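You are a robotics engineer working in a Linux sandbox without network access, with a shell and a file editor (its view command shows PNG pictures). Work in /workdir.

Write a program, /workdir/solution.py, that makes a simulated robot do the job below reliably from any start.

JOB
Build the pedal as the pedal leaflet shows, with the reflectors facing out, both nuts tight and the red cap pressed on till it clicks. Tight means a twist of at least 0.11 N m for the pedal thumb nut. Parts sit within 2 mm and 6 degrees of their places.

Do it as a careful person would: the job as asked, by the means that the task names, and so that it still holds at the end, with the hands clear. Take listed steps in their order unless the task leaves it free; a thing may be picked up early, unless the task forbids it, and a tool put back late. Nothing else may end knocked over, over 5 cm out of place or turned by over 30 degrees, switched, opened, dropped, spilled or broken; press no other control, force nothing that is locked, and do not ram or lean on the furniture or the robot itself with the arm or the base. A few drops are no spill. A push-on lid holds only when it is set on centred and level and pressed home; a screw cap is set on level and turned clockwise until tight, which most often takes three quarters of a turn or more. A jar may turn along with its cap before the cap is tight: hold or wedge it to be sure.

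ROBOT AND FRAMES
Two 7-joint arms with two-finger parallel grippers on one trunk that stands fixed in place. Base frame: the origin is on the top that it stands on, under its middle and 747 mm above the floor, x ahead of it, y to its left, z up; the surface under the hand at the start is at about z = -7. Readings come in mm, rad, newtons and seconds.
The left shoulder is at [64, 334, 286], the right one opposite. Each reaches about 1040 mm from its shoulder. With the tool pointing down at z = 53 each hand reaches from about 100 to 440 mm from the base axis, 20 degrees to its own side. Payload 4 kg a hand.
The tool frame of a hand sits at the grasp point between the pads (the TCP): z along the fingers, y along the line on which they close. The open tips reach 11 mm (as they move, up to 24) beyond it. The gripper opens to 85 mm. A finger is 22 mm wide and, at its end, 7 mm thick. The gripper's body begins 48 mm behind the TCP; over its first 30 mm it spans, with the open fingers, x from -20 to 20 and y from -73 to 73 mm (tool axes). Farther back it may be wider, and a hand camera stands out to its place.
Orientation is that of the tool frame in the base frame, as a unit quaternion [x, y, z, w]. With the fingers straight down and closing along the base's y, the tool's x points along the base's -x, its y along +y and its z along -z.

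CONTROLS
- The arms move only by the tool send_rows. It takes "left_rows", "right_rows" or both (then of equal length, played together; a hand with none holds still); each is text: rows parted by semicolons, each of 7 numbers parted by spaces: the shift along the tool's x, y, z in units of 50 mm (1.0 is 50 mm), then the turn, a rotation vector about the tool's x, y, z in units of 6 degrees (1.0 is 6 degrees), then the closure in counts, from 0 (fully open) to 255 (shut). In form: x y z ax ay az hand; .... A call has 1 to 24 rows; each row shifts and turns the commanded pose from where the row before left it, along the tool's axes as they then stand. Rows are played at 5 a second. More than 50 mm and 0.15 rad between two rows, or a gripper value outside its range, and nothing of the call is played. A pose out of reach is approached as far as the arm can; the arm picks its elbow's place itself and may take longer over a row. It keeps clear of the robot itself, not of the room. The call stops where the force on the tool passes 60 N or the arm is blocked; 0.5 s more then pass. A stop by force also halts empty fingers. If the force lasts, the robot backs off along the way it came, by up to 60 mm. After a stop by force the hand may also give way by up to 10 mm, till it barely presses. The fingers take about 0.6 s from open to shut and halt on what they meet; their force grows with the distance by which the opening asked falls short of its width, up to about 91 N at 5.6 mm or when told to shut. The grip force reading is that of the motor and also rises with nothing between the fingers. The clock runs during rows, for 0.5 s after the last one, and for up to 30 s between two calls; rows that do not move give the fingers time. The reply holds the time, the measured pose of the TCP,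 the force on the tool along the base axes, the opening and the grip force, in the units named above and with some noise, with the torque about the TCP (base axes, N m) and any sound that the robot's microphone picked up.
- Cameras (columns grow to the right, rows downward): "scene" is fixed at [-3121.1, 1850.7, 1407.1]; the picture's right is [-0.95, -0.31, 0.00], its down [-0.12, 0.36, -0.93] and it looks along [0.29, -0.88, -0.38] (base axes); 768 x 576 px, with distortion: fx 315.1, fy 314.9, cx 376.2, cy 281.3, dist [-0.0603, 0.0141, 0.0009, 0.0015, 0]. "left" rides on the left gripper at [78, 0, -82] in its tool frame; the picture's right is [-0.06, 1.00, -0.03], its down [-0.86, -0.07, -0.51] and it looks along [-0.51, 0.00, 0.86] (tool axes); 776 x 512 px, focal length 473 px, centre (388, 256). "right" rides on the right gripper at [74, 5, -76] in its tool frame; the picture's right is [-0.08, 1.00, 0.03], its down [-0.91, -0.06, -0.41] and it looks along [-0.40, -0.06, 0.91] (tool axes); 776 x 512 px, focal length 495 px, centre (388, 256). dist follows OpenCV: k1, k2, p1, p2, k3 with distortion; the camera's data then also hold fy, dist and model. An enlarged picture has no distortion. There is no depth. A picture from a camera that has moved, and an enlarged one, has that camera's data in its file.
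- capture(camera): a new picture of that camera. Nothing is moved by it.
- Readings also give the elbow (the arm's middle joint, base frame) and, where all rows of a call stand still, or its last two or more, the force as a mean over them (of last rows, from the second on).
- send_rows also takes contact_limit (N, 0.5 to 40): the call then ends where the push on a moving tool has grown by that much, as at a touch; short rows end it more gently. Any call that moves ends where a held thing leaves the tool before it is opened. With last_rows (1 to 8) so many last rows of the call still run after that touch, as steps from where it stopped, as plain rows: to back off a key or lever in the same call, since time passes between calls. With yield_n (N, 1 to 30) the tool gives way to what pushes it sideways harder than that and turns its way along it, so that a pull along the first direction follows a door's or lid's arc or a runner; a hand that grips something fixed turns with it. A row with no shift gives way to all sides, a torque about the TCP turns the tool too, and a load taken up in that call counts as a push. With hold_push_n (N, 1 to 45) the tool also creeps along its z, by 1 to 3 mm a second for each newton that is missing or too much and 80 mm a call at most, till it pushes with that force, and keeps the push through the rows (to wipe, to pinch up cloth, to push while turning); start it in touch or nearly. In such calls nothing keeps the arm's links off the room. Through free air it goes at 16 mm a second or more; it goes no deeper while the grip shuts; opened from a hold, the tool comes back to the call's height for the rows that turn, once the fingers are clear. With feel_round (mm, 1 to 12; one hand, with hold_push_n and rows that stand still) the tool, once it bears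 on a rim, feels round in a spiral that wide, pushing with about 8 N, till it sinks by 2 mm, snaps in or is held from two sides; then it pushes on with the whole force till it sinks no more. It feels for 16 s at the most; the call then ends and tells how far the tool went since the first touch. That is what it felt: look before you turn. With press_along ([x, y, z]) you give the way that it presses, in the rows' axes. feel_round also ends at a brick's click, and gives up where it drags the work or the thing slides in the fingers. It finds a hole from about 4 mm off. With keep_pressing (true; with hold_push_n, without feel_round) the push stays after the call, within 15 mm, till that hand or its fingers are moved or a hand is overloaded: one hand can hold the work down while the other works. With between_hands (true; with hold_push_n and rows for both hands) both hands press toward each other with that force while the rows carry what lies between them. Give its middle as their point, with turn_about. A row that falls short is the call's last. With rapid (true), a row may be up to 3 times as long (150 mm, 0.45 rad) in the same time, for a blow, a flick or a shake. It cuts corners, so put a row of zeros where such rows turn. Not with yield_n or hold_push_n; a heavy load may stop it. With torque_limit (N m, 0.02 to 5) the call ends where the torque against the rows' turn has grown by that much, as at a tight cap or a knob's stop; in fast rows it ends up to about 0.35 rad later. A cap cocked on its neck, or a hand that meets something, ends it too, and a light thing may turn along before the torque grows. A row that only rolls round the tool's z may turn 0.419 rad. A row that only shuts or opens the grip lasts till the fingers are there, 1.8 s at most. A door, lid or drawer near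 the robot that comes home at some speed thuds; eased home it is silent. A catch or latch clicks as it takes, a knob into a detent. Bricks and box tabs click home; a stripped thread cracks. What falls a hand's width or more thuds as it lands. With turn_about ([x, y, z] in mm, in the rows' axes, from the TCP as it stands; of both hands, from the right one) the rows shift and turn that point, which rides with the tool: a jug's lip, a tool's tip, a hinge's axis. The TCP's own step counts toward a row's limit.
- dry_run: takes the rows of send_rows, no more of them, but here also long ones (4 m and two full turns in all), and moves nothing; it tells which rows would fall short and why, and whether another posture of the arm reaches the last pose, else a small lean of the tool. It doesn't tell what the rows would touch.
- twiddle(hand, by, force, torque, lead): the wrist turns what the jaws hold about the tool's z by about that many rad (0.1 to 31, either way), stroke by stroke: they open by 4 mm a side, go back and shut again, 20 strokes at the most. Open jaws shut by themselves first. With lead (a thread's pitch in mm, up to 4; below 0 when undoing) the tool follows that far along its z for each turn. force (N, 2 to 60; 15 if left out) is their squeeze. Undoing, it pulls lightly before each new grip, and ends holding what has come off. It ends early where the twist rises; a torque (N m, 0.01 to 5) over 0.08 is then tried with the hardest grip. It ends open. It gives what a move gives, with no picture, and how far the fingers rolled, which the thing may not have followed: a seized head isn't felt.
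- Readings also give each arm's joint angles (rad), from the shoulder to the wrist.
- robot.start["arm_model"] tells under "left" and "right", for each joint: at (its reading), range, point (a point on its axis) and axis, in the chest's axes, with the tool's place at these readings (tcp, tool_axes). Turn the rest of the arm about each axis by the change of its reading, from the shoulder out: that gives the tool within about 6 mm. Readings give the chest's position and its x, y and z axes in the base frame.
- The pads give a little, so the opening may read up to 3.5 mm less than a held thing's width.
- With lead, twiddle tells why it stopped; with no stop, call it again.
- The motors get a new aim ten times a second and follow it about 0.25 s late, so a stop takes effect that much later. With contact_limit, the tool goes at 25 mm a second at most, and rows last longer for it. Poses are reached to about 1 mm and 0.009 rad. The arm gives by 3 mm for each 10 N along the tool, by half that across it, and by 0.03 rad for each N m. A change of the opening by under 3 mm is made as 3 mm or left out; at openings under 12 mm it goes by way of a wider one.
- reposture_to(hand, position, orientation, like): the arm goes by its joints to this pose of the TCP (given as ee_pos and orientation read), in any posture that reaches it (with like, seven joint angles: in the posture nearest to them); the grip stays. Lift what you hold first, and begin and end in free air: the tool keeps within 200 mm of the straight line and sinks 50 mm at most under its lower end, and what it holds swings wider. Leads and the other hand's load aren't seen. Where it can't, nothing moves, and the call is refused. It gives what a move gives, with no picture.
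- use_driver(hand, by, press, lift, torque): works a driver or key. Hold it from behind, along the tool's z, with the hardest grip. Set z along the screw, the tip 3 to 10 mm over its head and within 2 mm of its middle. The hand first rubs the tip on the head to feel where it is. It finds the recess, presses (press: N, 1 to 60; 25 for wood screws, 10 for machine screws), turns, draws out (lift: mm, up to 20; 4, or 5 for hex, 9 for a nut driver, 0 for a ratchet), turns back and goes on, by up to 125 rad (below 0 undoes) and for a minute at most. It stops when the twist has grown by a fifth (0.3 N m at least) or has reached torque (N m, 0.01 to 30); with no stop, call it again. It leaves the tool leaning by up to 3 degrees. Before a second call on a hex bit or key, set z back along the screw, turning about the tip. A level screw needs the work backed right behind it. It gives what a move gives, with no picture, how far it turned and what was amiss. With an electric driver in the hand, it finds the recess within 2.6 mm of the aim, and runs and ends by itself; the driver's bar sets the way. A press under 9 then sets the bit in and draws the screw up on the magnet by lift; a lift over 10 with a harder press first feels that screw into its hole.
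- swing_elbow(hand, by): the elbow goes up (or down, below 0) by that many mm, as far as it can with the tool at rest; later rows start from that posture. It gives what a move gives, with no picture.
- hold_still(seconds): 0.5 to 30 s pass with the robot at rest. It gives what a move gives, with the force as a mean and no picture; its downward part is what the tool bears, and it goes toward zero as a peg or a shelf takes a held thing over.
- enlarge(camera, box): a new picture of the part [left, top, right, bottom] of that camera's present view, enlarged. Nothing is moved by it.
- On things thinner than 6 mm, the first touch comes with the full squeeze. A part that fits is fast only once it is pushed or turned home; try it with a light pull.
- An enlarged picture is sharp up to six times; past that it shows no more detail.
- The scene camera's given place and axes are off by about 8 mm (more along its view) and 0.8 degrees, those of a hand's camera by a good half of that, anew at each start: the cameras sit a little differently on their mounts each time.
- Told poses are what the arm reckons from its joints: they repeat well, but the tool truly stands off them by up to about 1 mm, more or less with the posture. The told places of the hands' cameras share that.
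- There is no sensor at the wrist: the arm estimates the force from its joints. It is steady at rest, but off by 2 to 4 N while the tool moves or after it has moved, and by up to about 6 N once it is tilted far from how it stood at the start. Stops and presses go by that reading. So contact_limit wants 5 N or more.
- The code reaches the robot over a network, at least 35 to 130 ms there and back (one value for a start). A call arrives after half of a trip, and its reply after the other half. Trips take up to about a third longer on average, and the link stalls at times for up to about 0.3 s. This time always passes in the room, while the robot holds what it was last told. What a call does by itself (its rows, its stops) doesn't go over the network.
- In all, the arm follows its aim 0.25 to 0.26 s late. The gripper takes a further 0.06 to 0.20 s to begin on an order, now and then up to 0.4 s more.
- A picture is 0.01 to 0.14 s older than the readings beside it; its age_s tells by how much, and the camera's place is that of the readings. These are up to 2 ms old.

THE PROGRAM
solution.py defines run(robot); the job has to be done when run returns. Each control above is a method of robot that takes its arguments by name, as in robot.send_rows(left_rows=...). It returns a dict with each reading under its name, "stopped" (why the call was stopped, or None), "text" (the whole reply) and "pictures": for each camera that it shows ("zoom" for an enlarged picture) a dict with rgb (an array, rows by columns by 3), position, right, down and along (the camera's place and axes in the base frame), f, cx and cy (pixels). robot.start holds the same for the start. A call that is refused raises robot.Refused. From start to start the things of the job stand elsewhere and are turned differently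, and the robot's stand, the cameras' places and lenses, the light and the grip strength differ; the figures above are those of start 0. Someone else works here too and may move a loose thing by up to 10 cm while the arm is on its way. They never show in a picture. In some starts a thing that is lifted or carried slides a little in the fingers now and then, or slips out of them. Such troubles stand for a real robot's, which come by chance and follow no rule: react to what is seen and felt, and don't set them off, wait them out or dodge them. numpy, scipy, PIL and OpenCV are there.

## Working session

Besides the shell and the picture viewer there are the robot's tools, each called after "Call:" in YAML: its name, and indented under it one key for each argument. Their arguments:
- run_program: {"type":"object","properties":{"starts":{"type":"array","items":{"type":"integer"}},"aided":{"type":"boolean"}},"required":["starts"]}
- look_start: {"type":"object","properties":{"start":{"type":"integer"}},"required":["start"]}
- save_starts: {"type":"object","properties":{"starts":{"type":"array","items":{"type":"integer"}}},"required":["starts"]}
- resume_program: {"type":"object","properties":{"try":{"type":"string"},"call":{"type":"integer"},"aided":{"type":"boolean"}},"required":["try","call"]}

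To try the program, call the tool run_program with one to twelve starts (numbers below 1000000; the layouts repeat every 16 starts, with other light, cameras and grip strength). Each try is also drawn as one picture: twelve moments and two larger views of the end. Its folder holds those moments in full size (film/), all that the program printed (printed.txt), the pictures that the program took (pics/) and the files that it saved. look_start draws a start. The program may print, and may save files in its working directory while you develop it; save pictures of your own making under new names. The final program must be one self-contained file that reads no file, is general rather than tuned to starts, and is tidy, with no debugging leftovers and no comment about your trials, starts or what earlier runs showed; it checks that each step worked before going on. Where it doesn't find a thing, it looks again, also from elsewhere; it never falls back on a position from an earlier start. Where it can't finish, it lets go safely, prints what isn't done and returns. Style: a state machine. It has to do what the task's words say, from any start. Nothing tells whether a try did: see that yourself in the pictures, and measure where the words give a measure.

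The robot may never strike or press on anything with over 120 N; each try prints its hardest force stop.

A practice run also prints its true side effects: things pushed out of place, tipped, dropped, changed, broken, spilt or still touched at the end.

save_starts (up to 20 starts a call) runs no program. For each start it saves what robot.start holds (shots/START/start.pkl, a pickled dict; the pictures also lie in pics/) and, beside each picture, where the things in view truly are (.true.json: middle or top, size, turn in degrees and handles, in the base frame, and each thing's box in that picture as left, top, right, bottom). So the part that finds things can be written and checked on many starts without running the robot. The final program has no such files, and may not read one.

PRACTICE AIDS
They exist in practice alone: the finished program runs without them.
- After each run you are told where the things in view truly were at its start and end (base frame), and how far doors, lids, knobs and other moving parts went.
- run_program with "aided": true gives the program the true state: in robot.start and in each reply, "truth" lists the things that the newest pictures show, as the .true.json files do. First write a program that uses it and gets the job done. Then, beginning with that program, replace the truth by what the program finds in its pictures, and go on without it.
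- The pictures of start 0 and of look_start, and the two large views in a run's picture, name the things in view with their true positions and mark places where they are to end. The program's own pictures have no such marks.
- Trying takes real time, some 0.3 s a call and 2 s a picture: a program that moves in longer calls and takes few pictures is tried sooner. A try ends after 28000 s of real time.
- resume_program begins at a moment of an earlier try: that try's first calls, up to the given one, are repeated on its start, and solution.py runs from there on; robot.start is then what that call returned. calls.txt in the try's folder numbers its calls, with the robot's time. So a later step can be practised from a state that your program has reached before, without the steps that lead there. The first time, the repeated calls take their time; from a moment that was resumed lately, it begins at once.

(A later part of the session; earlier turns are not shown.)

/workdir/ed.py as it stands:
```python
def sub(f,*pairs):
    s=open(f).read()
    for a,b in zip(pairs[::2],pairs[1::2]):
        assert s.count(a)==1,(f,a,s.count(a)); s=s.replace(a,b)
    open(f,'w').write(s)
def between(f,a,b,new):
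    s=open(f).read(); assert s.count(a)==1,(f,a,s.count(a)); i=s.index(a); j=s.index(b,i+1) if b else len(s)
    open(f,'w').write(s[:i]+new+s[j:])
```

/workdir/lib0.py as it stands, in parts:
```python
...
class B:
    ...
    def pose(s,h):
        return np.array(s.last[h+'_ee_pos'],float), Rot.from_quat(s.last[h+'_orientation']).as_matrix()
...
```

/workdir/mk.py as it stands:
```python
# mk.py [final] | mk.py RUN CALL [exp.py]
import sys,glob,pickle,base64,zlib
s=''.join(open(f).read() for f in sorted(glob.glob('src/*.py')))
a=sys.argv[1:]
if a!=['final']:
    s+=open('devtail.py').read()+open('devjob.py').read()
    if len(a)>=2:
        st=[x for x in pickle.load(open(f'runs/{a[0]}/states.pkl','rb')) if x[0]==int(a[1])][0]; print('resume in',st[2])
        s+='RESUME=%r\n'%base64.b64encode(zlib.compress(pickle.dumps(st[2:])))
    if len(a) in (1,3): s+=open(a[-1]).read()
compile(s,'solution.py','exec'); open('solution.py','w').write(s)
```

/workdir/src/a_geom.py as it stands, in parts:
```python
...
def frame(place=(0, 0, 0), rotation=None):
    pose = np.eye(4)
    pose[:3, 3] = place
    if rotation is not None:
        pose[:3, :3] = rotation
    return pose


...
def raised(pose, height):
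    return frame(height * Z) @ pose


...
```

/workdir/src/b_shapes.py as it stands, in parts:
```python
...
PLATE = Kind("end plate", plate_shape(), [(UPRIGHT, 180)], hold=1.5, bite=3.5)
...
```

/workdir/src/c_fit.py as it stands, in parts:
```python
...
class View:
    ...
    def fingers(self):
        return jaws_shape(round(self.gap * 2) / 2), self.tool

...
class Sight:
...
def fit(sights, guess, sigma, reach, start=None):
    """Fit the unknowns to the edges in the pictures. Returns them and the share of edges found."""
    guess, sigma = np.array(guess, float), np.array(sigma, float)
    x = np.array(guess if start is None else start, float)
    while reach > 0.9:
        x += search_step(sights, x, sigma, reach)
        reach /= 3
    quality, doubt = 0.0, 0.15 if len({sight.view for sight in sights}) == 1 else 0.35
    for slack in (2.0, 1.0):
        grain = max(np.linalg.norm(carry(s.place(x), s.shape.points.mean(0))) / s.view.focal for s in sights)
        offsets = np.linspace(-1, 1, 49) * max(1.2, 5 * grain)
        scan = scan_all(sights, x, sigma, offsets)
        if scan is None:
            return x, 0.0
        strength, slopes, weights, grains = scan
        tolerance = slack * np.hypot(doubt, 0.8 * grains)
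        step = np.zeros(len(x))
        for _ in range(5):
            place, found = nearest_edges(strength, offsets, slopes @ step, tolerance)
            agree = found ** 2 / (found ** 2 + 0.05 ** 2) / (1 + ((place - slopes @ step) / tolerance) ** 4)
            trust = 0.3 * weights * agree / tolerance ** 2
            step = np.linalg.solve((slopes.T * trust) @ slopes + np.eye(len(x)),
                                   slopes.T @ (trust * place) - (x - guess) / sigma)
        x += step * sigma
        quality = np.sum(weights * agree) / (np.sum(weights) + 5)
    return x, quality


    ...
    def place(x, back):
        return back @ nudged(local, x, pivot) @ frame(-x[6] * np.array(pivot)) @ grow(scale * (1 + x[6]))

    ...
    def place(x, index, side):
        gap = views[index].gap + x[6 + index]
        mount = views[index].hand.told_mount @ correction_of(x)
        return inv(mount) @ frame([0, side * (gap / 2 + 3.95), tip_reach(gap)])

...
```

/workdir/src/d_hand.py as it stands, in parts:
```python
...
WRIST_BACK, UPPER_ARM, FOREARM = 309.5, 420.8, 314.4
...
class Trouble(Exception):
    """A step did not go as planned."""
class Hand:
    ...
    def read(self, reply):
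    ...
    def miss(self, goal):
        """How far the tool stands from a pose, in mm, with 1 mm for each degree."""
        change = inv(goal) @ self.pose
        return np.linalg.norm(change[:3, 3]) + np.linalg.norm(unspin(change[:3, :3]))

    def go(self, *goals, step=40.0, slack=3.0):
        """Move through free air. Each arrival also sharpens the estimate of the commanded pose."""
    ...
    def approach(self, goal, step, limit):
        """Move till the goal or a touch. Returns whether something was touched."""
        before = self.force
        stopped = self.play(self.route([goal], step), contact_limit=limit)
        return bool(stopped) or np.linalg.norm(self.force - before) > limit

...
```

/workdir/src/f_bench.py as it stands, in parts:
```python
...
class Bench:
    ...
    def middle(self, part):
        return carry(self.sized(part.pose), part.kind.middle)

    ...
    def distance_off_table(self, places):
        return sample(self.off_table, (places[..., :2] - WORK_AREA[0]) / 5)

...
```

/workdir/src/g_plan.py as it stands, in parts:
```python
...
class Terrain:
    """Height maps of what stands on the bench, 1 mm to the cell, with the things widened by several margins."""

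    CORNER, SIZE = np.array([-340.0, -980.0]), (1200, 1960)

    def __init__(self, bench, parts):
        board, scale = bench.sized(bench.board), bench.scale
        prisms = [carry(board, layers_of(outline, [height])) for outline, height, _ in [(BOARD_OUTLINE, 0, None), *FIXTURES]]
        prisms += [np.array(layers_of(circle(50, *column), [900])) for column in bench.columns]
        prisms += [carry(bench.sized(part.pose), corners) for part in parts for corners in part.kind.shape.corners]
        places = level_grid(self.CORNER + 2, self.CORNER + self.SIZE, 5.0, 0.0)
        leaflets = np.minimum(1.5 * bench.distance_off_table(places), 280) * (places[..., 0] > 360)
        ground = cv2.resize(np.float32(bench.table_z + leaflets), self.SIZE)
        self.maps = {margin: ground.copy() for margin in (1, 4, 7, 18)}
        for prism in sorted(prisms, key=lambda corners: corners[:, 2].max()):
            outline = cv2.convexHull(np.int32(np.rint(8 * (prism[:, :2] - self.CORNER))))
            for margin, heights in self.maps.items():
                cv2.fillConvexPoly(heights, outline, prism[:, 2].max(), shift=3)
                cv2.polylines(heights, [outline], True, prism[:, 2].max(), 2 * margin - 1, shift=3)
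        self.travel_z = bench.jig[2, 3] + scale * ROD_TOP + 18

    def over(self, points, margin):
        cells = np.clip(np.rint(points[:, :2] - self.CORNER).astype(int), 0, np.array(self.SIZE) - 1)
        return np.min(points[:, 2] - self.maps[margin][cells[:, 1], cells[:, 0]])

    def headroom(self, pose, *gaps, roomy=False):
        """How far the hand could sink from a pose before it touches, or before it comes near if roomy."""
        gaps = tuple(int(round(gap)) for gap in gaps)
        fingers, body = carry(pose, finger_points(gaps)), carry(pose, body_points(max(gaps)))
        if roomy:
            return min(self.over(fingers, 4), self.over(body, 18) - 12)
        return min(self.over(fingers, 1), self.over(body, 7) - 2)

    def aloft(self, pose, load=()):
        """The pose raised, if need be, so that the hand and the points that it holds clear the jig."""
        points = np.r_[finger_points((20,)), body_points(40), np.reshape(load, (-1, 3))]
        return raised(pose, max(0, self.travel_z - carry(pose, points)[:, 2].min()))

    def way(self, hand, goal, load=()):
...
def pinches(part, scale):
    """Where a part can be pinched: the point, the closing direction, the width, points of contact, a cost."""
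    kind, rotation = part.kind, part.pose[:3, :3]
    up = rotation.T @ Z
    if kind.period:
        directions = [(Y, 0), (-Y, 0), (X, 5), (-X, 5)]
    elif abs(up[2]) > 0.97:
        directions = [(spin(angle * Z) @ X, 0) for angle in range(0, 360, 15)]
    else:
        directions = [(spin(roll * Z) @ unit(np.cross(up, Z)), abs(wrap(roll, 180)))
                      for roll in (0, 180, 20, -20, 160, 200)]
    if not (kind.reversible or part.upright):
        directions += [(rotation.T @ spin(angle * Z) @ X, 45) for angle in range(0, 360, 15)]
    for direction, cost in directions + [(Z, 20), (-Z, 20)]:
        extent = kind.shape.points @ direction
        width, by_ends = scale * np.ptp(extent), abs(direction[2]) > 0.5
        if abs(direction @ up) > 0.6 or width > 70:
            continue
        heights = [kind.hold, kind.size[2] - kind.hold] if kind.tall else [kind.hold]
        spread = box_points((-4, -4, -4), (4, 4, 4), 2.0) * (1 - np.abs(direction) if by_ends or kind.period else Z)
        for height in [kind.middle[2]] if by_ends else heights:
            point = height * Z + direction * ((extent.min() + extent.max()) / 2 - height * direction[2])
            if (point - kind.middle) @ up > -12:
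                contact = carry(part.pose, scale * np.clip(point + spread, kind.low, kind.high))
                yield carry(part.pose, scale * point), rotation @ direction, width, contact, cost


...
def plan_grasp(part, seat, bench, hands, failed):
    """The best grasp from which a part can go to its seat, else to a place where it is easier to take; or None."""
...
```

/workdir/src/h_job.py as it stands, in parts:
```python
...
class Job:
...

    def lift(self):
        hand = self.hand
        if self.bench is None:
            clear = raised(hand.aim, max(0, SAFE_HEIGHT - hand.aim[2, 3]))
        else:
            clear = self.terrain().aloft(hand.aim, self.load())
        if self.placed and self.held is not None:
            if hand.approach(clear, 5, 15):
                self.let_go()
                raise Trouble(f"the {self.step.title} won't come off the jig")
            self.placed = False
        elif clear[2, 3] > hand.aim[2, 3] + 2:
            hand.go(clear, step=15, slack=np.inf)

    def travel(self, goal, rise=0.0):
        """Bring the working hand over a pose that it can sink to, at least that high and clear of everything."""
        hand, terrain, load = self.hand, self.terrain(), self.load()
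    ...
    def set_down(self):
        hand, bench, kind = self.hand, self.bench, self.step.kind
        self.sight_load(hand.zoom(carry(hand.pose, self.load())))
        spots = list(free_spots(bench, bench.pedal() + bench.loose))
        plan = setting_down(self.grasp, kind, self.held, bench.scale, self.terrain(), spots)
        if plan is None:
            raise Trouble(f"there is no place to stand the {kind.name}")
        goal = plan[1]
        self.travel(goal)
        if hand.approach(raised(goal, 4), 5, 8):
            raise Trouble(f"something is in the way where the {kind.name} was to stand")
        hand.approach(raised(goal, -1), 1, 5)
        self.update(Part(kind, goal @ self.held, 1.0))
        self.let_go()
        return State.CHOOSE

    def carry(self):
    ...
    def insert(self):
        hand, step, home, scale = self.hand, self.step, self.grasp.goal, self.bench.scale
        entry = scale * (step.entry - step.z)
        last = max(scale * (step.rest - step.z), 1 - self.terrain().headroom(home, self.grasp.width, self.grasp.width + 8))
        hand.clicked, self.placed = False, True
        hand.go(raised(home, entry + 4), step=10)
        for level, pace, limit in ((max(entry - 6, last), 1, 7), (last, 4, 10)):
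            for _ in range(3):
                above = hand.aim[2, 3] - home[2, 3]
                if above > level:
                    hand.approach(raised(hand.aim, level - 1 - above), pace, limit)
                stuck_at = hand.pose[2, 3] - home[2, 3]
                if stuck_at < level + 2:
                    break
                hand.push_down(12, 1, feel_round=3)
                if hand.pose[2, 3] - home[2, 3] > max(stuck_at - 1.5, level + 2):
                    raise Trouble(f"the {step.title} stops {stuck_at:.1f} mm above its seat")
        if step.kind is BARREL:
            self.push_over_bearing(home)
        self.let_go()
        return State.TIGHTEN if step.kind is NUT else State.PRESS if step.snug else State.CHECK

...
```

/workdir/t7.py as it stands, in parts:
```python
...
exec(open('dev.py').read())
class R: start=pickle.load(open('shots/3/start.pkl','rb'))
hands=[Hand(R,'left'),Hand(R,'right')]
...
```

```bash
cd /workdir && python3 - <<'E'
from ed import *
sub('src/g_plan.py','''        leaflets = np.minimum(1.5 * bench.distance_off_table(places), 280) * (places[..., 0] > 360)
''','''        leaflets = np.minimum(self.SLOPE * bench.distance_off_table(places), self.TOP) * (places[..., 0] > 360)
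        self.wall = places[(leaflets > 20) & (np.abs(places[..., 1]) < 500), 0].min(initial=540) - 10, bench.table_z
''','''    CORNER, SIZE = np.array([-340.0, -980.0]), (1200, 1960)
''','''    CORNER, SIZE = np.array([-340.0, -980.0]), (1200, 1960)
    SLOPE, TOP = 1.8, 280.0  # of the leaflets' stands
''','''        if roomy:
            return min(self.over(fingers, 4), self.over(body, 18) - 12)
        return min(self.over(fingers, 1), self.over(body, 7) - 2)
''','''        if roomy:
            return min(self.over(fingers, 4), self.over(body, 18) - 12, self.over_wall(pose))
        return min(self.over(fingers, 1), self.over(body, 7) - 2, self.over_wall(pose))

    def over_wall(self, pose):
        """How far the wrist and forearm of a leaning hand stay over the leaflets, taken as one sloping wall."""
        x, z = carry(pose, -WRIST_BACK * Z)[::2] - self.wall
        return np.inf if pose[2, 2] < -0.97 else z - 65 - np.clip(self.SLOPE * (x + 60), 0, self.TOP)
''','''    for _ in range(3):
        best = spots''','''    for _ in range(5):
        best = spots''')
sub('src/h_job.py','''            hand.go(clear, step=15, slack=np.inf)
''','''            hand.go(clear, step=15, slack=np.inf)
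            if hand.miss(clear) > 30:
                hand.go(hand.aim @ frame(-hand.miss(clear) * Z), step=15, slack=np.inf)
''','''    def lift(self):
''','''    def lift(self):
        """Rise straight up; where the robot's own shoulder is in the way, draw back along the fingers."""
''')
for f in ('t7.py','t2.py'):
    s=open(f).read(); s=s.replace("class R:","_pg=plan_grasp\ndef plan_grasp(*a):\n    g=_pg(*a)\n    if g is None: raise Trouble()\n    return g\nclass R:",1); open(f,'w').write(s)
E
(timeout 560 python3 t7.py 1 > /tmp/t7a.txt &  timeout 560 python3 t7.py 2 > /tmp/t7b.txt; wait); cut -c1-220 /tmp/t7a.txt /tmp/t7b.txt
```

```text
2 reflector 1 [155. 114.  -9.] 2 5.6s R50/0 c15>90/0 | R-90/45 c31>-59/-45 | L-59/0 c0>-90/0
2 thumb nut 1 [203. 246.   2.] 2 21.8s R155/60 c33>90/-30 | L90/45 c26>59/-45 | L-44/0 c0>-90/0
2 red cap 2 [ 430. -143.   -9.] 2 34.1s L-35/0 c2>-90/0 | L-90/-38 c18>29/52 | L-45/0 c0>-90/0
4 tread block 2 [240. 117.   4.] 2 5.3s L-141/-20 c15>-90/-20 | L-90/-38 c10>-120/52 | R59/0 c0>87/0
4 reflector 1 [276.  54.   4.] 2 5.4s R70/0 c6>90/0 | L-90/-38 c23>-120/52 | R59/0 c0>87/0
4 red cap 1 [ 322. -452.   -8.] 2 23.1s L-110/60 c36>-90/-30 | R89/-38 c10>-59/52 | R59/0 c0>87/0
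8 bearing 1 [ 134. -150.   -6.] 2 7.2s L-49/0 c23>-90/0 | L90/52 c34>-90/-38 | R44/0 c0>87/0
8 reflector 2 [411. 253.  -6.] 2 3.6s R142/0 c12>90/0 | L90/45 c29>59/-45 | L-30/0 c0>-92/0
8 red cap 2 [  88. -418.   -6.] 2 21.1s R-48/-38 c30>0/0 | R-90/45 c24>150/-45 | R52/0 c0>87/0
10 bearing 1 [ 377. -245.    2.] 2 9.2s R-27/-10 c23>0/0 | R90/-38 c10>119/52 | R49/0 c0>89/0
10 reflector 2 [290. 133.   2.] 2 4.1s R63/0 c5>90/0 | R-90/45 c30>119/-45 | R29/0 c0>89/0
10 thumb nut 1 [144. 216. -10.] 2 20.8s R171/60 c36>90/-30 | L90/45 c23>-120/-45 | L-44/0 c0>-90/0
12 tread block 3 [247.  87.   8.] 2 5.6s R3/0 c6>90/0 | L-90/-38 c15>59/52 | L-30/0 c0>-92/0
12 thumb nut 2 [145. 329.  -4.] 2 17.9s R-10/-20 c14>90/-20 | L-90/-38 c10>59/52 | L-59/0 c0>-92/0
12 thumb nut 1 [391.  97.  -4.] 2 29.6s R-39/60 c36>90/-30 | L-90/-38 c10>59/52 | L-59/0 c0>-92/0
12 red cap 2 [ 326. -237.    8.] 2 28.9s L7/0 c3>-90/0 | L-90/-38 c10>59/52 | L-59/0 c0>-92/0
14 bearing 1 [304. 205.   5.] 2 7.3s R40/10 c8>90/10 | R-90/45 c23>-59/-45 | L-75/0 c0>-94/0
14 red cap 1 [432. 358.  -7.] 2 20.5s R1/52 c32>90/-38 | L90/45 c23>-149/-45 | R45/0 c0>85/0
16 thumb nut 1 [207.  13.   5.] 2 27.9s R175/52 c35>90/-38 | R-90/-30 c16>-59/60 | L-59/0 c1>-84/0
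16 red cap 2 [ 421. -301.   -7.] 2 23.8s R-8/0 c5>90/0 | R90/-38 c10>-59/52 | L-59/0 c1>-84/0
32 thumb nut 1 [ 268. -394.    4.] 2 13.7s L-127/60 c33>-90/-30 | R89/-38 c10>-59/52 | L-60/0 c1>-84/0
[(('barrel', 0, 0), 4), (('barrel', 1, 0), 1), (('barrel', 1, 1), 4), (('bearing', 0, 0), 6), (('bearing', 1, 0), 2), (('bearing', 1, 1), 7), (('bearing', 1, 2), 3), (('end plate', 0, 0), 9), (('red cap', 1, 2), 2), (('r
3 bearing 1 [118. -72.  -3.] 2 5.7s L-73/0 c21>0/0 | R-90/45 c24>119/-45 | L-44/0 c0>-84/0
3 tread block 1 [ 127. -255.   -3.] 2 4.6s L106/-20 c21>-90/-20 | R-90/45 c24>119/-45 | R-60/0 c2>95/0
3 red cap 2 [ 235. -112.    9.] 2 11.6s L-109/-10 c3>-90/-10 | R-90/52 c29>119/-38 | L-44/0 c0>-84/0
5 bearing 1 [414. 373.  -7.] 2 8.0s L-28/0 c11>-90/0 | L90/52 c29>-120/-38 | R44/0 c0>86/0
5 end plate 0 [343. 176.   4.] FAIL 0.0s 
5 thumb nut 2 [ 116. -167.   -7.] 2 22.9s L-18/0 c1>-90/0 | R-90/45 c24>119/-45 | R44/0 c0>86/0
7 bearing 1 [ 407. -173.   -2.] 2 5.4s R85/-10 c16>90/-10 | L90/-38 c14>59/52 | R59/0 c0>87/0
7 bearing 1 [275. 110.   9.] 2 6.9s L-2/-10 c14>-90/-10 | L-90/-38 c11>59/52 | R60/0 c0>87/0
7 tread block 2 [335. 257.   9.] 2 5.4s L-24/-10 c3>-90/-10 | R90/-38 c12>0/52 | R180/0 c5>87/0
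9 thumb nut 2 [ 120. -190.   -6.] 2 10.3s L-140/20 c38>0/0 | L90/52 c29>-90/-38 | L-49/0 c0>-95/0
9 thumb nut 1 [219.  87.   5.] 2 26.1s R13/-38 c11>-59/52 | R-59/-38 c10>-59/52 | R44/0 c0>84/0
9 red cap 1 [358. 167.   5.] 2 33.1s R-12/52 c31>90/-38 | R-90/-38 c21>-59/52 | R44/0 c0>84/0
11 bearing 1 [327. 226.   2.] 2 6.6s L-11/-20 c27>0/0 | L90/52 c29>-149/-38 | R50/0 c0>88/0
11 thumb nut 1 [295. 378.   2.] 2 11.8s R123/52 c29>90/-38 | L90/52 c29>-149/-38 | R45/0 c0>88/0
11 thumb nut 2 [116. -88.  -9.] 2 21.4s L-33/0 c2>-90/0 | R-90/45 c24>-59/-45 | R44/0 c0>88/0
11 red cap 2 [121. 415.  -9.] 2 17.4s L51/-30 c11>-90/-30 | R-90/45 c24>-59/-45 | L-75/0 c0>-91/0
13 bearing 1 [384. 228.  -6.] 2 8.3s R56/0 c16>90/0 | R-90/52 c29>-30/-38 | L-45/0 c0>-87/0
13 reflector 2 [383. 363.  -6.] 2 3.3s L-27/0 c10>-90/0 | R-90/45 c29>119/-45 | R29/0 c0>92/0
13 red cap 1 [ 147. -276.   -6.] 2 10.1s L-152/52 c30>-90/-38 | R-90/52 c28>-30/-38 | L-45/0 c0>-87/0
15 thumb nut 2 [ 308. -360.   10.] 2 23.4s R-31/-10 c4>90/-10 | R90/-38 c10>-59/52 | L-44/0 c0>-91/0
15 red cap 2 [ 274. -320.   10.] 2 21.9s L51/-10 c7>-90/-10 | L-90/-38 c10>59/52 | L-44/0 c0>-91/0
17 bearing 1 [ 181. -164.    8.] 2 6.8s L-69/0 c7>-90/0 | R-90/52 c37>-30/-38 | L-45/0 c0>-87/0
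17 barrel 1 [223. 231.   8.] 2 9.6s R-56/0 c6>90/0 | L90/45 c24>59/-45 | L-44/0 c0>-87/0
33 bearing 1 [217.  45.   8.] 2 7.1s R64/0 c7>90/0 | R-90/52 c37>-30/-38 | L-45/0 c0>-87/0
33 tread block 2 [224. 194.   8.] 2 4.6s R-17/0 c9>90/0 | L90/45 c24>59/-45 | R59/0 c0>92/0
33 red cap 1 [243.  88.   8.] 2 29.6s R155/52 c34>90/-38 | R89/48 c54>-30/-38 | L-55/0 c0>-87/0
[(('barrel', 0, 0), 3), (('barrel', 1, 0), 3), (('barrel', 1, 1), 3), (('barrel', 1, 2), 1), (('bearing', 1, 0), 4), (('bearing', 1, 1), 8), (('bearing', 1, 2), 8), (('end plate', 0, 'FAIL'), 1), (('end plate', 0, 0), 9)
```

```bash
cd /workdir && python3 - <<'E'
from ed import *
sub('src/h_job.py','''        if hand.approach(raised(goal, 4), 5, 8):
''','''        if hand.approach(raised(goal, 4), 5, 8):
            hand.barred.append(goal)
''')
sub('src/g_plan.py','''        heights = [kind.hold, kind.size[2] - kind.hold] if kind.tall else [kind.hold]
''','','''        for height in [kind.middle[2]] if by_ends else heights:
            point = height * Z + direction * ((extent.min() + extent.max()) / 2 - height * direction[2])
''','''        for place in [kind.middle] if by_ends else places:
            point = place + direction * ((extent.min() + extent.max()) / 2 - place @ direction)
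''','''rotation @ direction, width, contact, cost
''','''rotation @ direction, width, contact, cost + abs(place[0])
''','''    for direction, cost in directions + [(Z, 20), (-Z, 20)]:
''','''    heights = [kind.hold, kind.size[2] - kind.hold] if kind.tall else [kind.hold]
    places = [height * Z + aside * X for height in heights for aside in ((0, -28, 28) if kind is PLATE else (0,))]
    for direction, cost in directions + [(Z, 20), (-Z, 20)]:
''')
E
timeout 570 python3 t2.py | cut -c1-330
```

```text
[array([ 59.9, 329.9, 285.9]), array([  59.9, -330.1,  285.9])]
1 3.1s ring:L-75/0 c0 rrel:R94/54 c58 ring:L-74/0 c0 lock:R81/0 c0 lock:R2/0 c1 ctor:R87/0 c0 ctor:R94/0 c1 late:L-81/0 c7  nut:L-89/0 c2  nut:L-59/0 c0  cap:L0/-10 c15
2 1.7s ring:L-74/0 c0 rrel:L-75/0 c0 ring:L-59/0 c0 lock:R-10/-20 c6 lock:L-100/-30 c13 ctor:L88/0 c7 ctor:R82/0 c3 late:L-94/0 c4  nut:L-59/0 c0  nut:L-59/0 c3  cap:L-74/0 c7
3 1.7s ring:L-30/0 c1 rrel:L-75/0 c4 ring:L-74/0 c0 lock:L-177/0 c3 lock:R-139/0 c12 ctor:R99/0 c1 ctor:R84/0 c1 late:L-68/0 c2  nut:L-14/0 c1  nut:R0/0 c12  cap:L-74/0 c4
4 3.8s ring:L-74/0 c0 rrel:R-15/0 c2 ring:L-29/0 c4 lock:L-70/0 c8 lock:R-175/0 c2 ctor:R79/0 c0 ctor:R81/0 c0 late:L-92/10 c5  nut:L-74/0 c0  nut:L-32/-19 c39 STAGE(-90/-20)  cap:R-14/-10 c4
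5 1.7s ring:L-74/0 c0 rrel:L-74/0 c1 ring:L-75/0 c0 lock:R-154/0 c6 lock:R57/0 c0 ctor:R81/0 c0 ctor:R79/0 c0 late:L-89/0 c4  nut:R134/-10 c16  nut:L-14/0 c3  cap:L14/-10 c7
6 1.8s ring:L-75/0 c0 rrel:L29/-20 c11 ring:L-74/0 c0 lock:R133/0 c1 lock:L15/0 c1 ctor:R73/0 c0 ctor:L-94/0 c3 late:L-103/10 c4  nut:L179/0 c8  nut:L-179/0 c4  cap:R-90/-10 c10
7 1.8s ring:R75/0 c3 rrel:R60/0 c2 ring:R74/0 c0 lock:L40/-20 c7 lock:L44/-10 c11 ctor:L64/0 c5 ctor:L92/-10 c3 late:R95/0 c9  nut:R15/-20 c26  nut:R60/0 c4  cap:R59/0 c1
8 1.6s ring:L-75/0 c0 rrel:R-29/-30 c12 ring:L-135/0 c1 lock:L77/0 c4 lock:L-41/0 c0 ctor:R82/0 c0 ctor:R82/0 c0 late:L-107/0 c9  nut:L-75/10 c7  nut:L-74/0 c0  cap:L-74/0 c0
9 1.7s ring:L-75/0 c0 rrel:L-75/0 c2 ring:L0/-10 c4 lock:R69/0 c0 lock:L-28/0 c0 ctor:R101/0 c1 ctor:R77/0 c0 late:L-86/0 c4  nut:L-74/0 c0  nut:R14/0 c6  cap:R0/0 c9
10 1.6s ring:L-74/0 c0 rrel:R0/-10 c3 ring:L-74/0 c0 lock:R-69/0 c8 lock:R117/0 c1 ctor:R88/10 c4 ctor:R87/0 c0 late:L-85/0 c1  nut:L-60/0 c1  nut:R29/0 c0  cap:L-59/0 c0
11 1.7s ring:L-74/0 c0 rrel:L-59/0 c0 ring:L-74/0 c0 lock:R66/0 c0 lock:R9/-10 c29 ctor:L77/-10 c6 ctor:R108/0 c1 late:L-89/-10 c5  nut:L0/0 c2  nut:R149/0 c14  cap:L-14/-10 c3
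12 1.7s ring:L14/-10 c4 rrel:R-45/-20 c10 ring:L-74/0 c0 lock:R11/-10 c8 STAGE(59/-10) lock:R91/0 c0 ctor:R76/0 c0 ctor:R91/0 c0 late:L-89/0 c3  nut:R0/-10 c4  nut:L-164/0 c27  cap:L-74/0 c0
13 1.7s ring:L-75/0 c0 rrel:L-75/10 c9 ring:L-75/0 c0 lock:R1/0 c1 lock:L-154/0 c6 STAGE(-59/0) ctor:R78/0 c0 ctor:R92/0 c0 late:L-103/0 c8  nut:L-89/0 c0  nut:L-44/0 c2  cap:R-89/0 c11
14 1.7s ring:L-75/0 c0 rrel:L30/-20 c8 ring:L-74/0 c0 lock:L95/0 c4 lock:L88/0 c3 ctor:L85/0 c5 ctor:R86/0 c0 late:L-106/-10 c7  nut:L-60/0 c0  nut:L-75/0 c2  cap:L-59/0 c0
15 1.4s ring:L-135/10 c9 rrel:R-30/-10 c3 ring:R-15/-30 c26 lock:L65/-10 c14 lock:L-88/0 c1 ctor:L-72/0 c0 ctor:L-95/0 c1 late:R-64/-10 c10  nut:R-149/10 c23  nut:L179/0 c2  cap:R-30/-10 c3
16 3.7s ring:L-74/0 c0 rrel:R-15/0 c3 ring:L-75/0 c6 lock:R141/0 c1 lock:L-64/0 c0 ctor:R93/0 c1 ctor:R103/0 c1 late:R84/0 c8  nut:R0/0 c4  nut:L1/-20 c9 STAGE(-90/-20)  cap:L-75/0 c0
17 3.1s ring:L-75/0 c0 rrel:R95/54 c57 ring:L-74/0 c0 lock:R-178/0 c2 lock:R82/0 c0 ctor:R86/0 c0 ctor:R94/0 c1 late:L-81/0 c4  nut:L-59/0 c0  nut:L-89/0 c2  cap:L14/-10 c18
32 1.6s ring:L-74/0 c0 rrel:R-14/0 c4 ring:L-74/0 c5 lock:R141/0 c1 lock:L-64/0 c0 ctor:R104/0 c1 ctor:R94/0 c1 late:R84/0 c8  nut:R0/0 c4  nut:L0/-10 c21  cap:L-75/0 c0
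33 2.9s ring:L-75/0 c0 rrel:R93/54 c57 ring:L-74/0 c0 lock:R80/0 c0 lock:R1/0 c1 ctor:R86/0 c0 ctor:R91/0 c0 late:L-81/0 c5  nut:L-90/0 c2  nut:L-59/0 c0  cap:L14/-10 c19
```

```bash
cd /workdir && python3 mk.py
```

```text
(no output)
```

Call:
run_program:
  starts: [17,49,20,16]
  aided: true

```text
start 17: the program ran to its end; ended at 1012 s after 371 calls; force stops 0; side effects: none; picture: runs/034_start17/film.png
truly, at the start (base frame, mm): rubber tread block middle [96.0, 83.0, 27.0], turned -98.0 degrees; pedal end plate middle [341.0, -272.0, 21.0], turned 99.0 degrees; pedal thumb nut middle [418.0, -186.0, 4.0], turned 86.0 degrees; pedal thumb nut middle [288.0, -276.0, 15.0], turned -176.0 degrees; pedal leaflet middle [559.0, -255.0, 124.0], turned -87.0 degrees; bicycle bell middle [759.0, -33.0, 46.0], turned -18.0 degrees; cassette leaflet middle [569.0, 182.0, 124.0], turned -87.0 degrees; pedal board middle [268.0, -63.0, 10.0], turned -87.0 degrees; pedal spindle in its jig middle [216.0, -66.0, 64.0], turned -87.0 degrees
truly, at the end (base frame, mm): pedal bearing middle [217.0, -65.0, 50.0], turned -121.0 degrees; pedal barrel middle [217.0, -65.0, 76.0], turned -122.0 degrees; rubber tread block middle [218.0, -94.0, 76.0], turned -85.0 degrees; pedal reflector middle [219.0, -103.0, 76.0], turned 94.0 degrees; rubber tread block middle [216.0, -37.0, 76.0], turned 93.0 degrees; pedal reflector middle [215.0, -29.0, 76.0], turned 93.0 degrees; pedal end plate middle [217.0, -65.0, 108.0], turned 93.0 degrees; pedal thumb nut middle [218.0, -92.0, 116.0], turned -138.0 degrees; pedal thumb nut middle [216.0, -40.0, 116.0], turned -1.0 degrees; dust cap middle [217.0, -66.0, 116.0], turned 57.0 degrees
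The lower bearing is home.
The barrel is home.
The upper bearing is home.
The first tread block is home.
The second tread block is home.
The first reflector is home.
check: the second reflector stands 1.8 mm high
The second reflector is home.
The end plate is home.
The first thumb nut is home.
The second thumb nut is home.
The red cap is home.
The pedal is built.

start 49: the program ran to its end; ended at 1002 s after 370 calls; force stops 0; side effects: none; picture: runs/034_start49/film.png
truly, at the start (base frame, mm): pedal end plate middle [341.0, -272.0, 21.0], turned 99.0 degrees; pedal thumb nut middle [418.0, -186.0, 4.0], turned 86.0 degrees; pedal leaflet middle [559.0, -255.0, 124.0], turned -87.0 degrees; cassette leaflet middle [569.0, 182.0, 124.0], turned -87.0 degrees; pedal board middle [268.0, -63.0, 10.0], turned -87.0 degrees; bicycle bell middle [759.0, -33.0, 46.0], turned -18.0 degrees
truly, at the end (base frame, mm): pedal barrel middle [206.0, -67.0, 76.0], turned -92.0 degrees; rubber tread block middle [205.0, -95.0, 76.0], turned -93.0 degrees; pedal reflector middle [204.0, -103.0, 76.0], turned 87.0 degrees; rubber tread block middle [208.0, -38.0, 76.0], turned 87.0 degrees; pedal reflector middle [208.0, -30.0, 76.0], turned 87.0 degrees; pedal end plate middle [207.0, -67.0, 108.0], turned 88.0 degrees; pedal thumb nut middle [208.0, -41.0, 116.0], turned -154.0 degrees; pedal thumb nut middle [205.0, -93.0, 116.0], turned -66.0 degrees; dust cap middle [206.0, -67.0, 116.0], turned 66.0 degrees
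The lower bearing is home.
The barrel is home.
The upper bearing is home.
The first tread block is home.
The second tread block is home.
The first reflector is home.
The second reflector is home.
The end plate is home.
tighten: the fingers met something beside the nut
check: the jig was not where it had been
check: the first thumb nut stands 2.5 mm high
The first thumb nut is home.
The second thumb nut is home.
The red cap is home.
The pedal is built.

start 20: the program ran to its end; ended at 1373 s after 677 calls; force stops 0; side effects: none; picture: runs/034_start20/film.png
truly, at the start (base frame, mm): pedal barrel middle [349.0, -406.0, 36.0], turned -65.0 degrees; pedal end plate middle [313.0, -293.0, 18.0], turned 87.0 degrees; pedal thumb nut middle [263.0, -237.0, 11.0], turned 95.0 degrees; dust cap middle [319.0, -371.0, 11.0], turned -45.0 degrees; cassette leaflet middle [586.0, 147.0, 123.0], turned -93.0 degrees; pedal leaflet middle [538.0, -325.0, 123.0], turned -88.0 degrees; pedal board middle [263.0, -69.0, 7.0], turned -93.0 degrees; pedal spindle in its jig middle [209.0, -66.0, 63.0], turned -93.0 degrees
truly, at the end (base frame, mm): pedal barrel middle [209.0, -66.0, 75.0], turned 40.0 degrees; rubber tread block middle [207.0, -95.0, 75.0], turned -93.0 degrees; pedal reflector middle [211.0, -27.0, 74.0], turned -94.0 degrees; rubber tread block middle [210.0, -36.0, 75.0], turned 87.0 degrees; pedal end plate middle [209.0, -66.0, 108.0], turned 86.0 degrees; pedal thumb nut middle [-92.0, -122.0, 1.0], turned 18.0 degrees; pedal thumb nut middle [208.0, -93.0, 116.0], turned -28.0 degrees; dust cap middle [319.0, -371.0, 11.0], turned -45.0 degrees
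The lower bearing is home.
The barrel is home.
The upper bearing is home.
The first tread block is home.
The second tread block is home.
The first reflector is home.
The second reflector is home.
The end plate is home.
The first thumb nut is home.
pick: the fingers closed to 10.4 mm, not on the thumb nut
pick: the left arm can't follow the planned way
pick: the thumb nut slipped out as it was lifted
inspect: no thumb nut is where one was thought to be
inspect: no thumb nut is where one was thought to be
pick: there is no room to take the thumb nut
inspect: no thumb nut is where one was thought to be
inspect: no thumb nut is where one was thought to be
Not done: second thumb nut, red cap

start 16: the program ran to its end; ended at 1328 s after 447 calls; force stops 0; side effects: none; picture: runs/034_start16/film.png
truly, at the start (base frame, mm): rubber tread block middle [228.0, 134.0, 37.0], turned -39.0 degrees; pedal reflector middle [274.0, 165.0, 36.0], turned 103.0 degrees; rubber tread block middle [279.0, -200.0, 37.0], turned 116.0 degrees; pedal reflector middle [266.0, 66.0, 36.0], turned 94.0 degrees; pedal end plate middle [346.0, -324.0, 18.0], turned -96.0 degrees; pedal thumb nut middle [390.0, -350.0, 12.0], turned 82.0 degrees; pedal leaflet middle [570.0, -290.0, 117.0], turned -88.0 degrees; pedal board middle [260.0, -101.0, 7.0], turned -85.0 degrees; pedal spindle in its jig middle [206.0, -106.0, 64.0], turned -85.0 degrees; cassette leaflet middle [552.0, 156.0, 117.0], turned -85.0 degrees
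truly, at the end (base frame, mm): pedal barrel middle [205.0, -105.0, 77.0], turned -30.0 degrees; rubber tread block middle [208.0, -135.0, 77.0], turned -84.0 degrees; pedal reflector middle [209.0, -144.0, 76.0], turned 96.0 degrees; rubber tread block middle [203.0, -75.0, 77.0], turned 94.0 degrees; pedal reflector middle [203.0, -66.0, 76.0], turned 96.0 degrees; pedal end plate middle [205.0, -105.0, 110.0], turned -85.0 degrees; pedal thumb nut middle [208.0, -133.0, 119.0], turned 159.0 degrees; pedal thumb nut middle [203.0, -78.0, 119.0], turned 75.0 degrees; dust cap middle [205.0, -105.0, 120.0], turned 7.0 degrees
The lower bearing is home.
The barrel is home.
The upper bearing is home.
The first tread block is home.
The second tread block is home.
The first reflector is home.
The second reflector is home.
The end plate is home.
The first thumb nut is home.
tighten: the fingers met something beside the nut
check: the second thumb nut is not on the jig
The second thumb nut is home.
The red cap is home.
The pedal is built.
```

```bash
cd /workdir && cat > rep.sh <<'E'
# rep.sh PREFIX: anomalies of all runs with that prefix
cd /workdir; R=$(ls runs | grep "^$1")
python3 lg.py $R | grep -v "^[a-z ]* t[0-9]*: \(SURVE@0 \)\?PICK@[0-9]* CARRY@[0-9]* INSER@[0-9]* \(PRESS@[0-9]* \|TIGHT@[0-9]* \)\?CHECK@[0-9]*$" | grep -v '^ *$\|TEST DROP\|WITHD\|is built' | cut -c1-170
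for r in $R; do grep -H "leant on\|thud\|crack" runs/$r/moves.txt | sed -E "s/runs\///; s/\/moves.txt//; s/send_ro //; s/F \[[^]]*\]//; s/'head pan[^']*'//; s/'hardest[^']*'//" | cut -c1-210 | head -4; done
E
sh rep.sh 034 | head -80
```

```text
== 034_start16
second tread block t316: PICK@171 CARRY@183
       find_in_hand #38 0.0s tread block m0.63 d[-0.18 -0.22 1.57] r[ 0.94 -0.26 -0.32] | err[ 0.4 0.9 -0.6] yaw95 tilt1 sz-0.002
   INSER@186 CHECK@191
second thumb nut t648: PICK@286
       plan left [ 153.66 -290.12 20.83] head15 pitch-20 w18.2 open30 cost8 seat
       confirm #56 0.1s thumb nut m0.32 [ 149.72 -290.98 -6.84] yaw0.0 tilt[0. 0.] | err[-1.3 0. -1.9] yaw92 tilt90 moved[-1.3 -0.2 0.1]
   CARRY@299
       find_in_hand #58 0.0s thumb nut m0.44 d[-0.58 0.15 0.41] r[ -0.19 -19.15 0. ] | err[ 0.5 2.6 -1.8] yaw-8 tilt90 sz-0.002
   INSER@302 TIGHT@307
       >> tighten: the fingers met something beside the nut
   RECOV@318 CHECK@320
       find_on_jig #59 0.2s second thumb nut m0.00 [ 0.16 -0.3 -0.83] yaw0.0 tilt[ 0.2 -0.2] | err[-4.7 55.5 -0.8] yaw158 tilt0
       find_on_jig #60 0.2s second thumb nut m0.00 [ 0.18 0.26 -0.81] yaw-0.0 tilt[0.4 0.3] | err[-5.4 55.7 -0.8] yaw158 tilt0
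       >> check: the second thumb nut is not on the jig
   SEARC@327 INSPE@357
       study #74 0.5s thumb nut m0.75 [310.84 -75.5 13.58] yaw-178.3 tilt[-1.7 57.3] | err[-0.4 0.4 -0.4] yaw2 tilt90
   PICK@363
       plan right [310.23 -55.34 29.41] head92 pitch-38 w18.2 open30 cost18 STAGE
   SET_D@372 PICK@381
       confirm #78 0.1s thumb nut m0.69 [301.56 1.25 7.15] yaw30.0 tilt[-0. -0.] | err[ 0.6 -0.8 2.1] yaw143 tilt0 moved[ 0.9 -0.8 -0. ]
   CARRY@393 INSER@396 TIGHT@401 CHECK@414
== 034_start17
lower bearing t0: SURVE@0
       barrel m0.32 [ 213.38 -417.81 8.58] yaw5.3 tilt[ 5.3 -57. ]
   PICK@57 CARRY@70 INSER@73 CHECK@78
barrel t146: INSPE@81
       study #25 1.2s barrel m0.56 [ 213.39 -418.25 8.86] yaw4.7 tilt[ 4.7 -57.1] | err[ 0.8 -0. 0.9] yaw-175 tilt90
   PICK@91
       plan right [ 220.83 -480.3 24.33] head95 pitch54 w23.2 open35 cost57 seat
   CARRY@100
       find_in_hand #28 0.0s barrel m0.61 d[ 0.12 -2.24 -0.19] r[-0.99 -0.3 0.01] | err[0.2 0.6 0.1] yaw-120 tilt2 sz0.003
   INSER@103 PRESS@113 CHECK@121
first reflector t372: PICK@200 CARRY@208
       find_in_hand #44 0.0s reflector m0.53 d[-0.98 -0.76 3.01] r[ 0.17 -2.81 -0.18] | err[-0.2 -0.7 -3.3] yaw98 tilt1 sz-0.006
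   INSER@211 CHECK@219
       >> check: the second reflector stands 1.8 mm high
   PRESS@243 CHECK@250
== 034_start20
second thumb nut t810: INSPE@279
       study #57 0.7s thumb nut m0.73 [ 146.87 -171.89 2.4 ] yaw-126.2 tilt[-46.2 33.8] | err[0.4 0.1 1.4] yaw-126 tilt90
   PICK@286
       plan left [ 141.74 -167.39 29.68] head-126 pitch-10 w13.6 open26 cost43 STAGE
       >> pick: the fingers closed to 10.4 mm, not on the thumb nut
   RECOV@293 INSPE@295
       study #61 0.7s thumb nut m0.73 [ 146.29 -172.37 2.89] yaw-125.3 tilt[-46.8 33.1] | err[-0.3 -0.4 1.9] yaw-124 tilt90
   PICK@302
       plan left [ 138. -174.6 24. ] head-35 pitch-19 w17.8 open30 cost44 STAGE
       >> pick: the left arm can't follow the planned way
   RECOV@306 INSPE@307
       study #63 0.6s thumb nut m0.74 [ 146.49 -172.15 1.87] yaw-124.5 tilt[-47.2 32.4] | err[-0.1 -0.3 0.9] yaw-124 tilt90
   PICK@314
       plan left [ 137.58 -167.21 26.35] head-180 pitch-10 w19.5 open31 cost54 STAGE
       >> pick: the thumb nut slipped out as it was lifted
   RECOV@323 INSPE@324
       study #67 1.4s thumb nut m0.10 [ 180.77 -221.07 18.61] yaw0.0 tilt[0. 0.] | err[ -27.2 -128.1 -104.2] yaw-28 tilt0
       >> inspect: no thumb nut is where one was thought to be
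   SEARC@331 SEARC@359
       thumb nut m0.28 [ 476.06 -473.2 1.98] yaw79.0 tilt[ 56.2 -11. ]
   INSPE@385
       study #93 1.5s thumb nut m0.20 [ 453.35 -411.88 9.09] yaw92.2 tilt[55.3 2.4] | err[ 251.9 -318.6 -108.7] yaw-28 tilt0
       >> inspect: no thumb nut is where one was thought to be
   SEARC@393 SEARC@419 SEARC@445
       thumb nut m0.15 [ 480.68 -480.03 -2.62] yaw138.6 tilt[29.5 33.4]
   INSPE@471
       study #131 1.7s thumb nut m0.30 [ 452.36 -411.46 4.34] yaw98.1 tilt[56.4 2.1] | err[ 251.1 -318.2 -112.8] yaw-28 tilt0
   PICK@479
       >> pick: there is no room to take the thumb nut
   RECOV@479 INSPE@479
       study #133 1.7s thumb nut m0.23 [ 478.66 -470.28 3.4 ] yaw-85.9 tilt[-56.5 1.1] | err[ 264. -377.1 -111.5] yaw-28 tilt0
       >> inspect: no thumb nut is where one was thought to be
   SEARC@485 SEARC@511 SEARC@537
       thumb nut m0.19 [ 477.39 -474.39 -2.65] yaw84.7 tilt[44.3 -4.1]
   INSPE@563
       study #171 1.5s thumb nut m0.21 [ 503.46 -526.74 3.15] yaw82.7 tilt[56.9 -5.7] | err[ 302.2 -434.4 -113.2] yaw-28 tilt0
       >> inspect: no thumb nut is where one was thought to be
       >> Not done: second thumb nut, red cap
== 034_start49
barrel t150: INSPE@82
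       study #25 0.4s barrel m0.78 [ 207.07 -417.61 8.64] yaw2.0 tilt[ 2. -57.3] | err[0.1 0.6 0.6] yaw-178 tilt90
```

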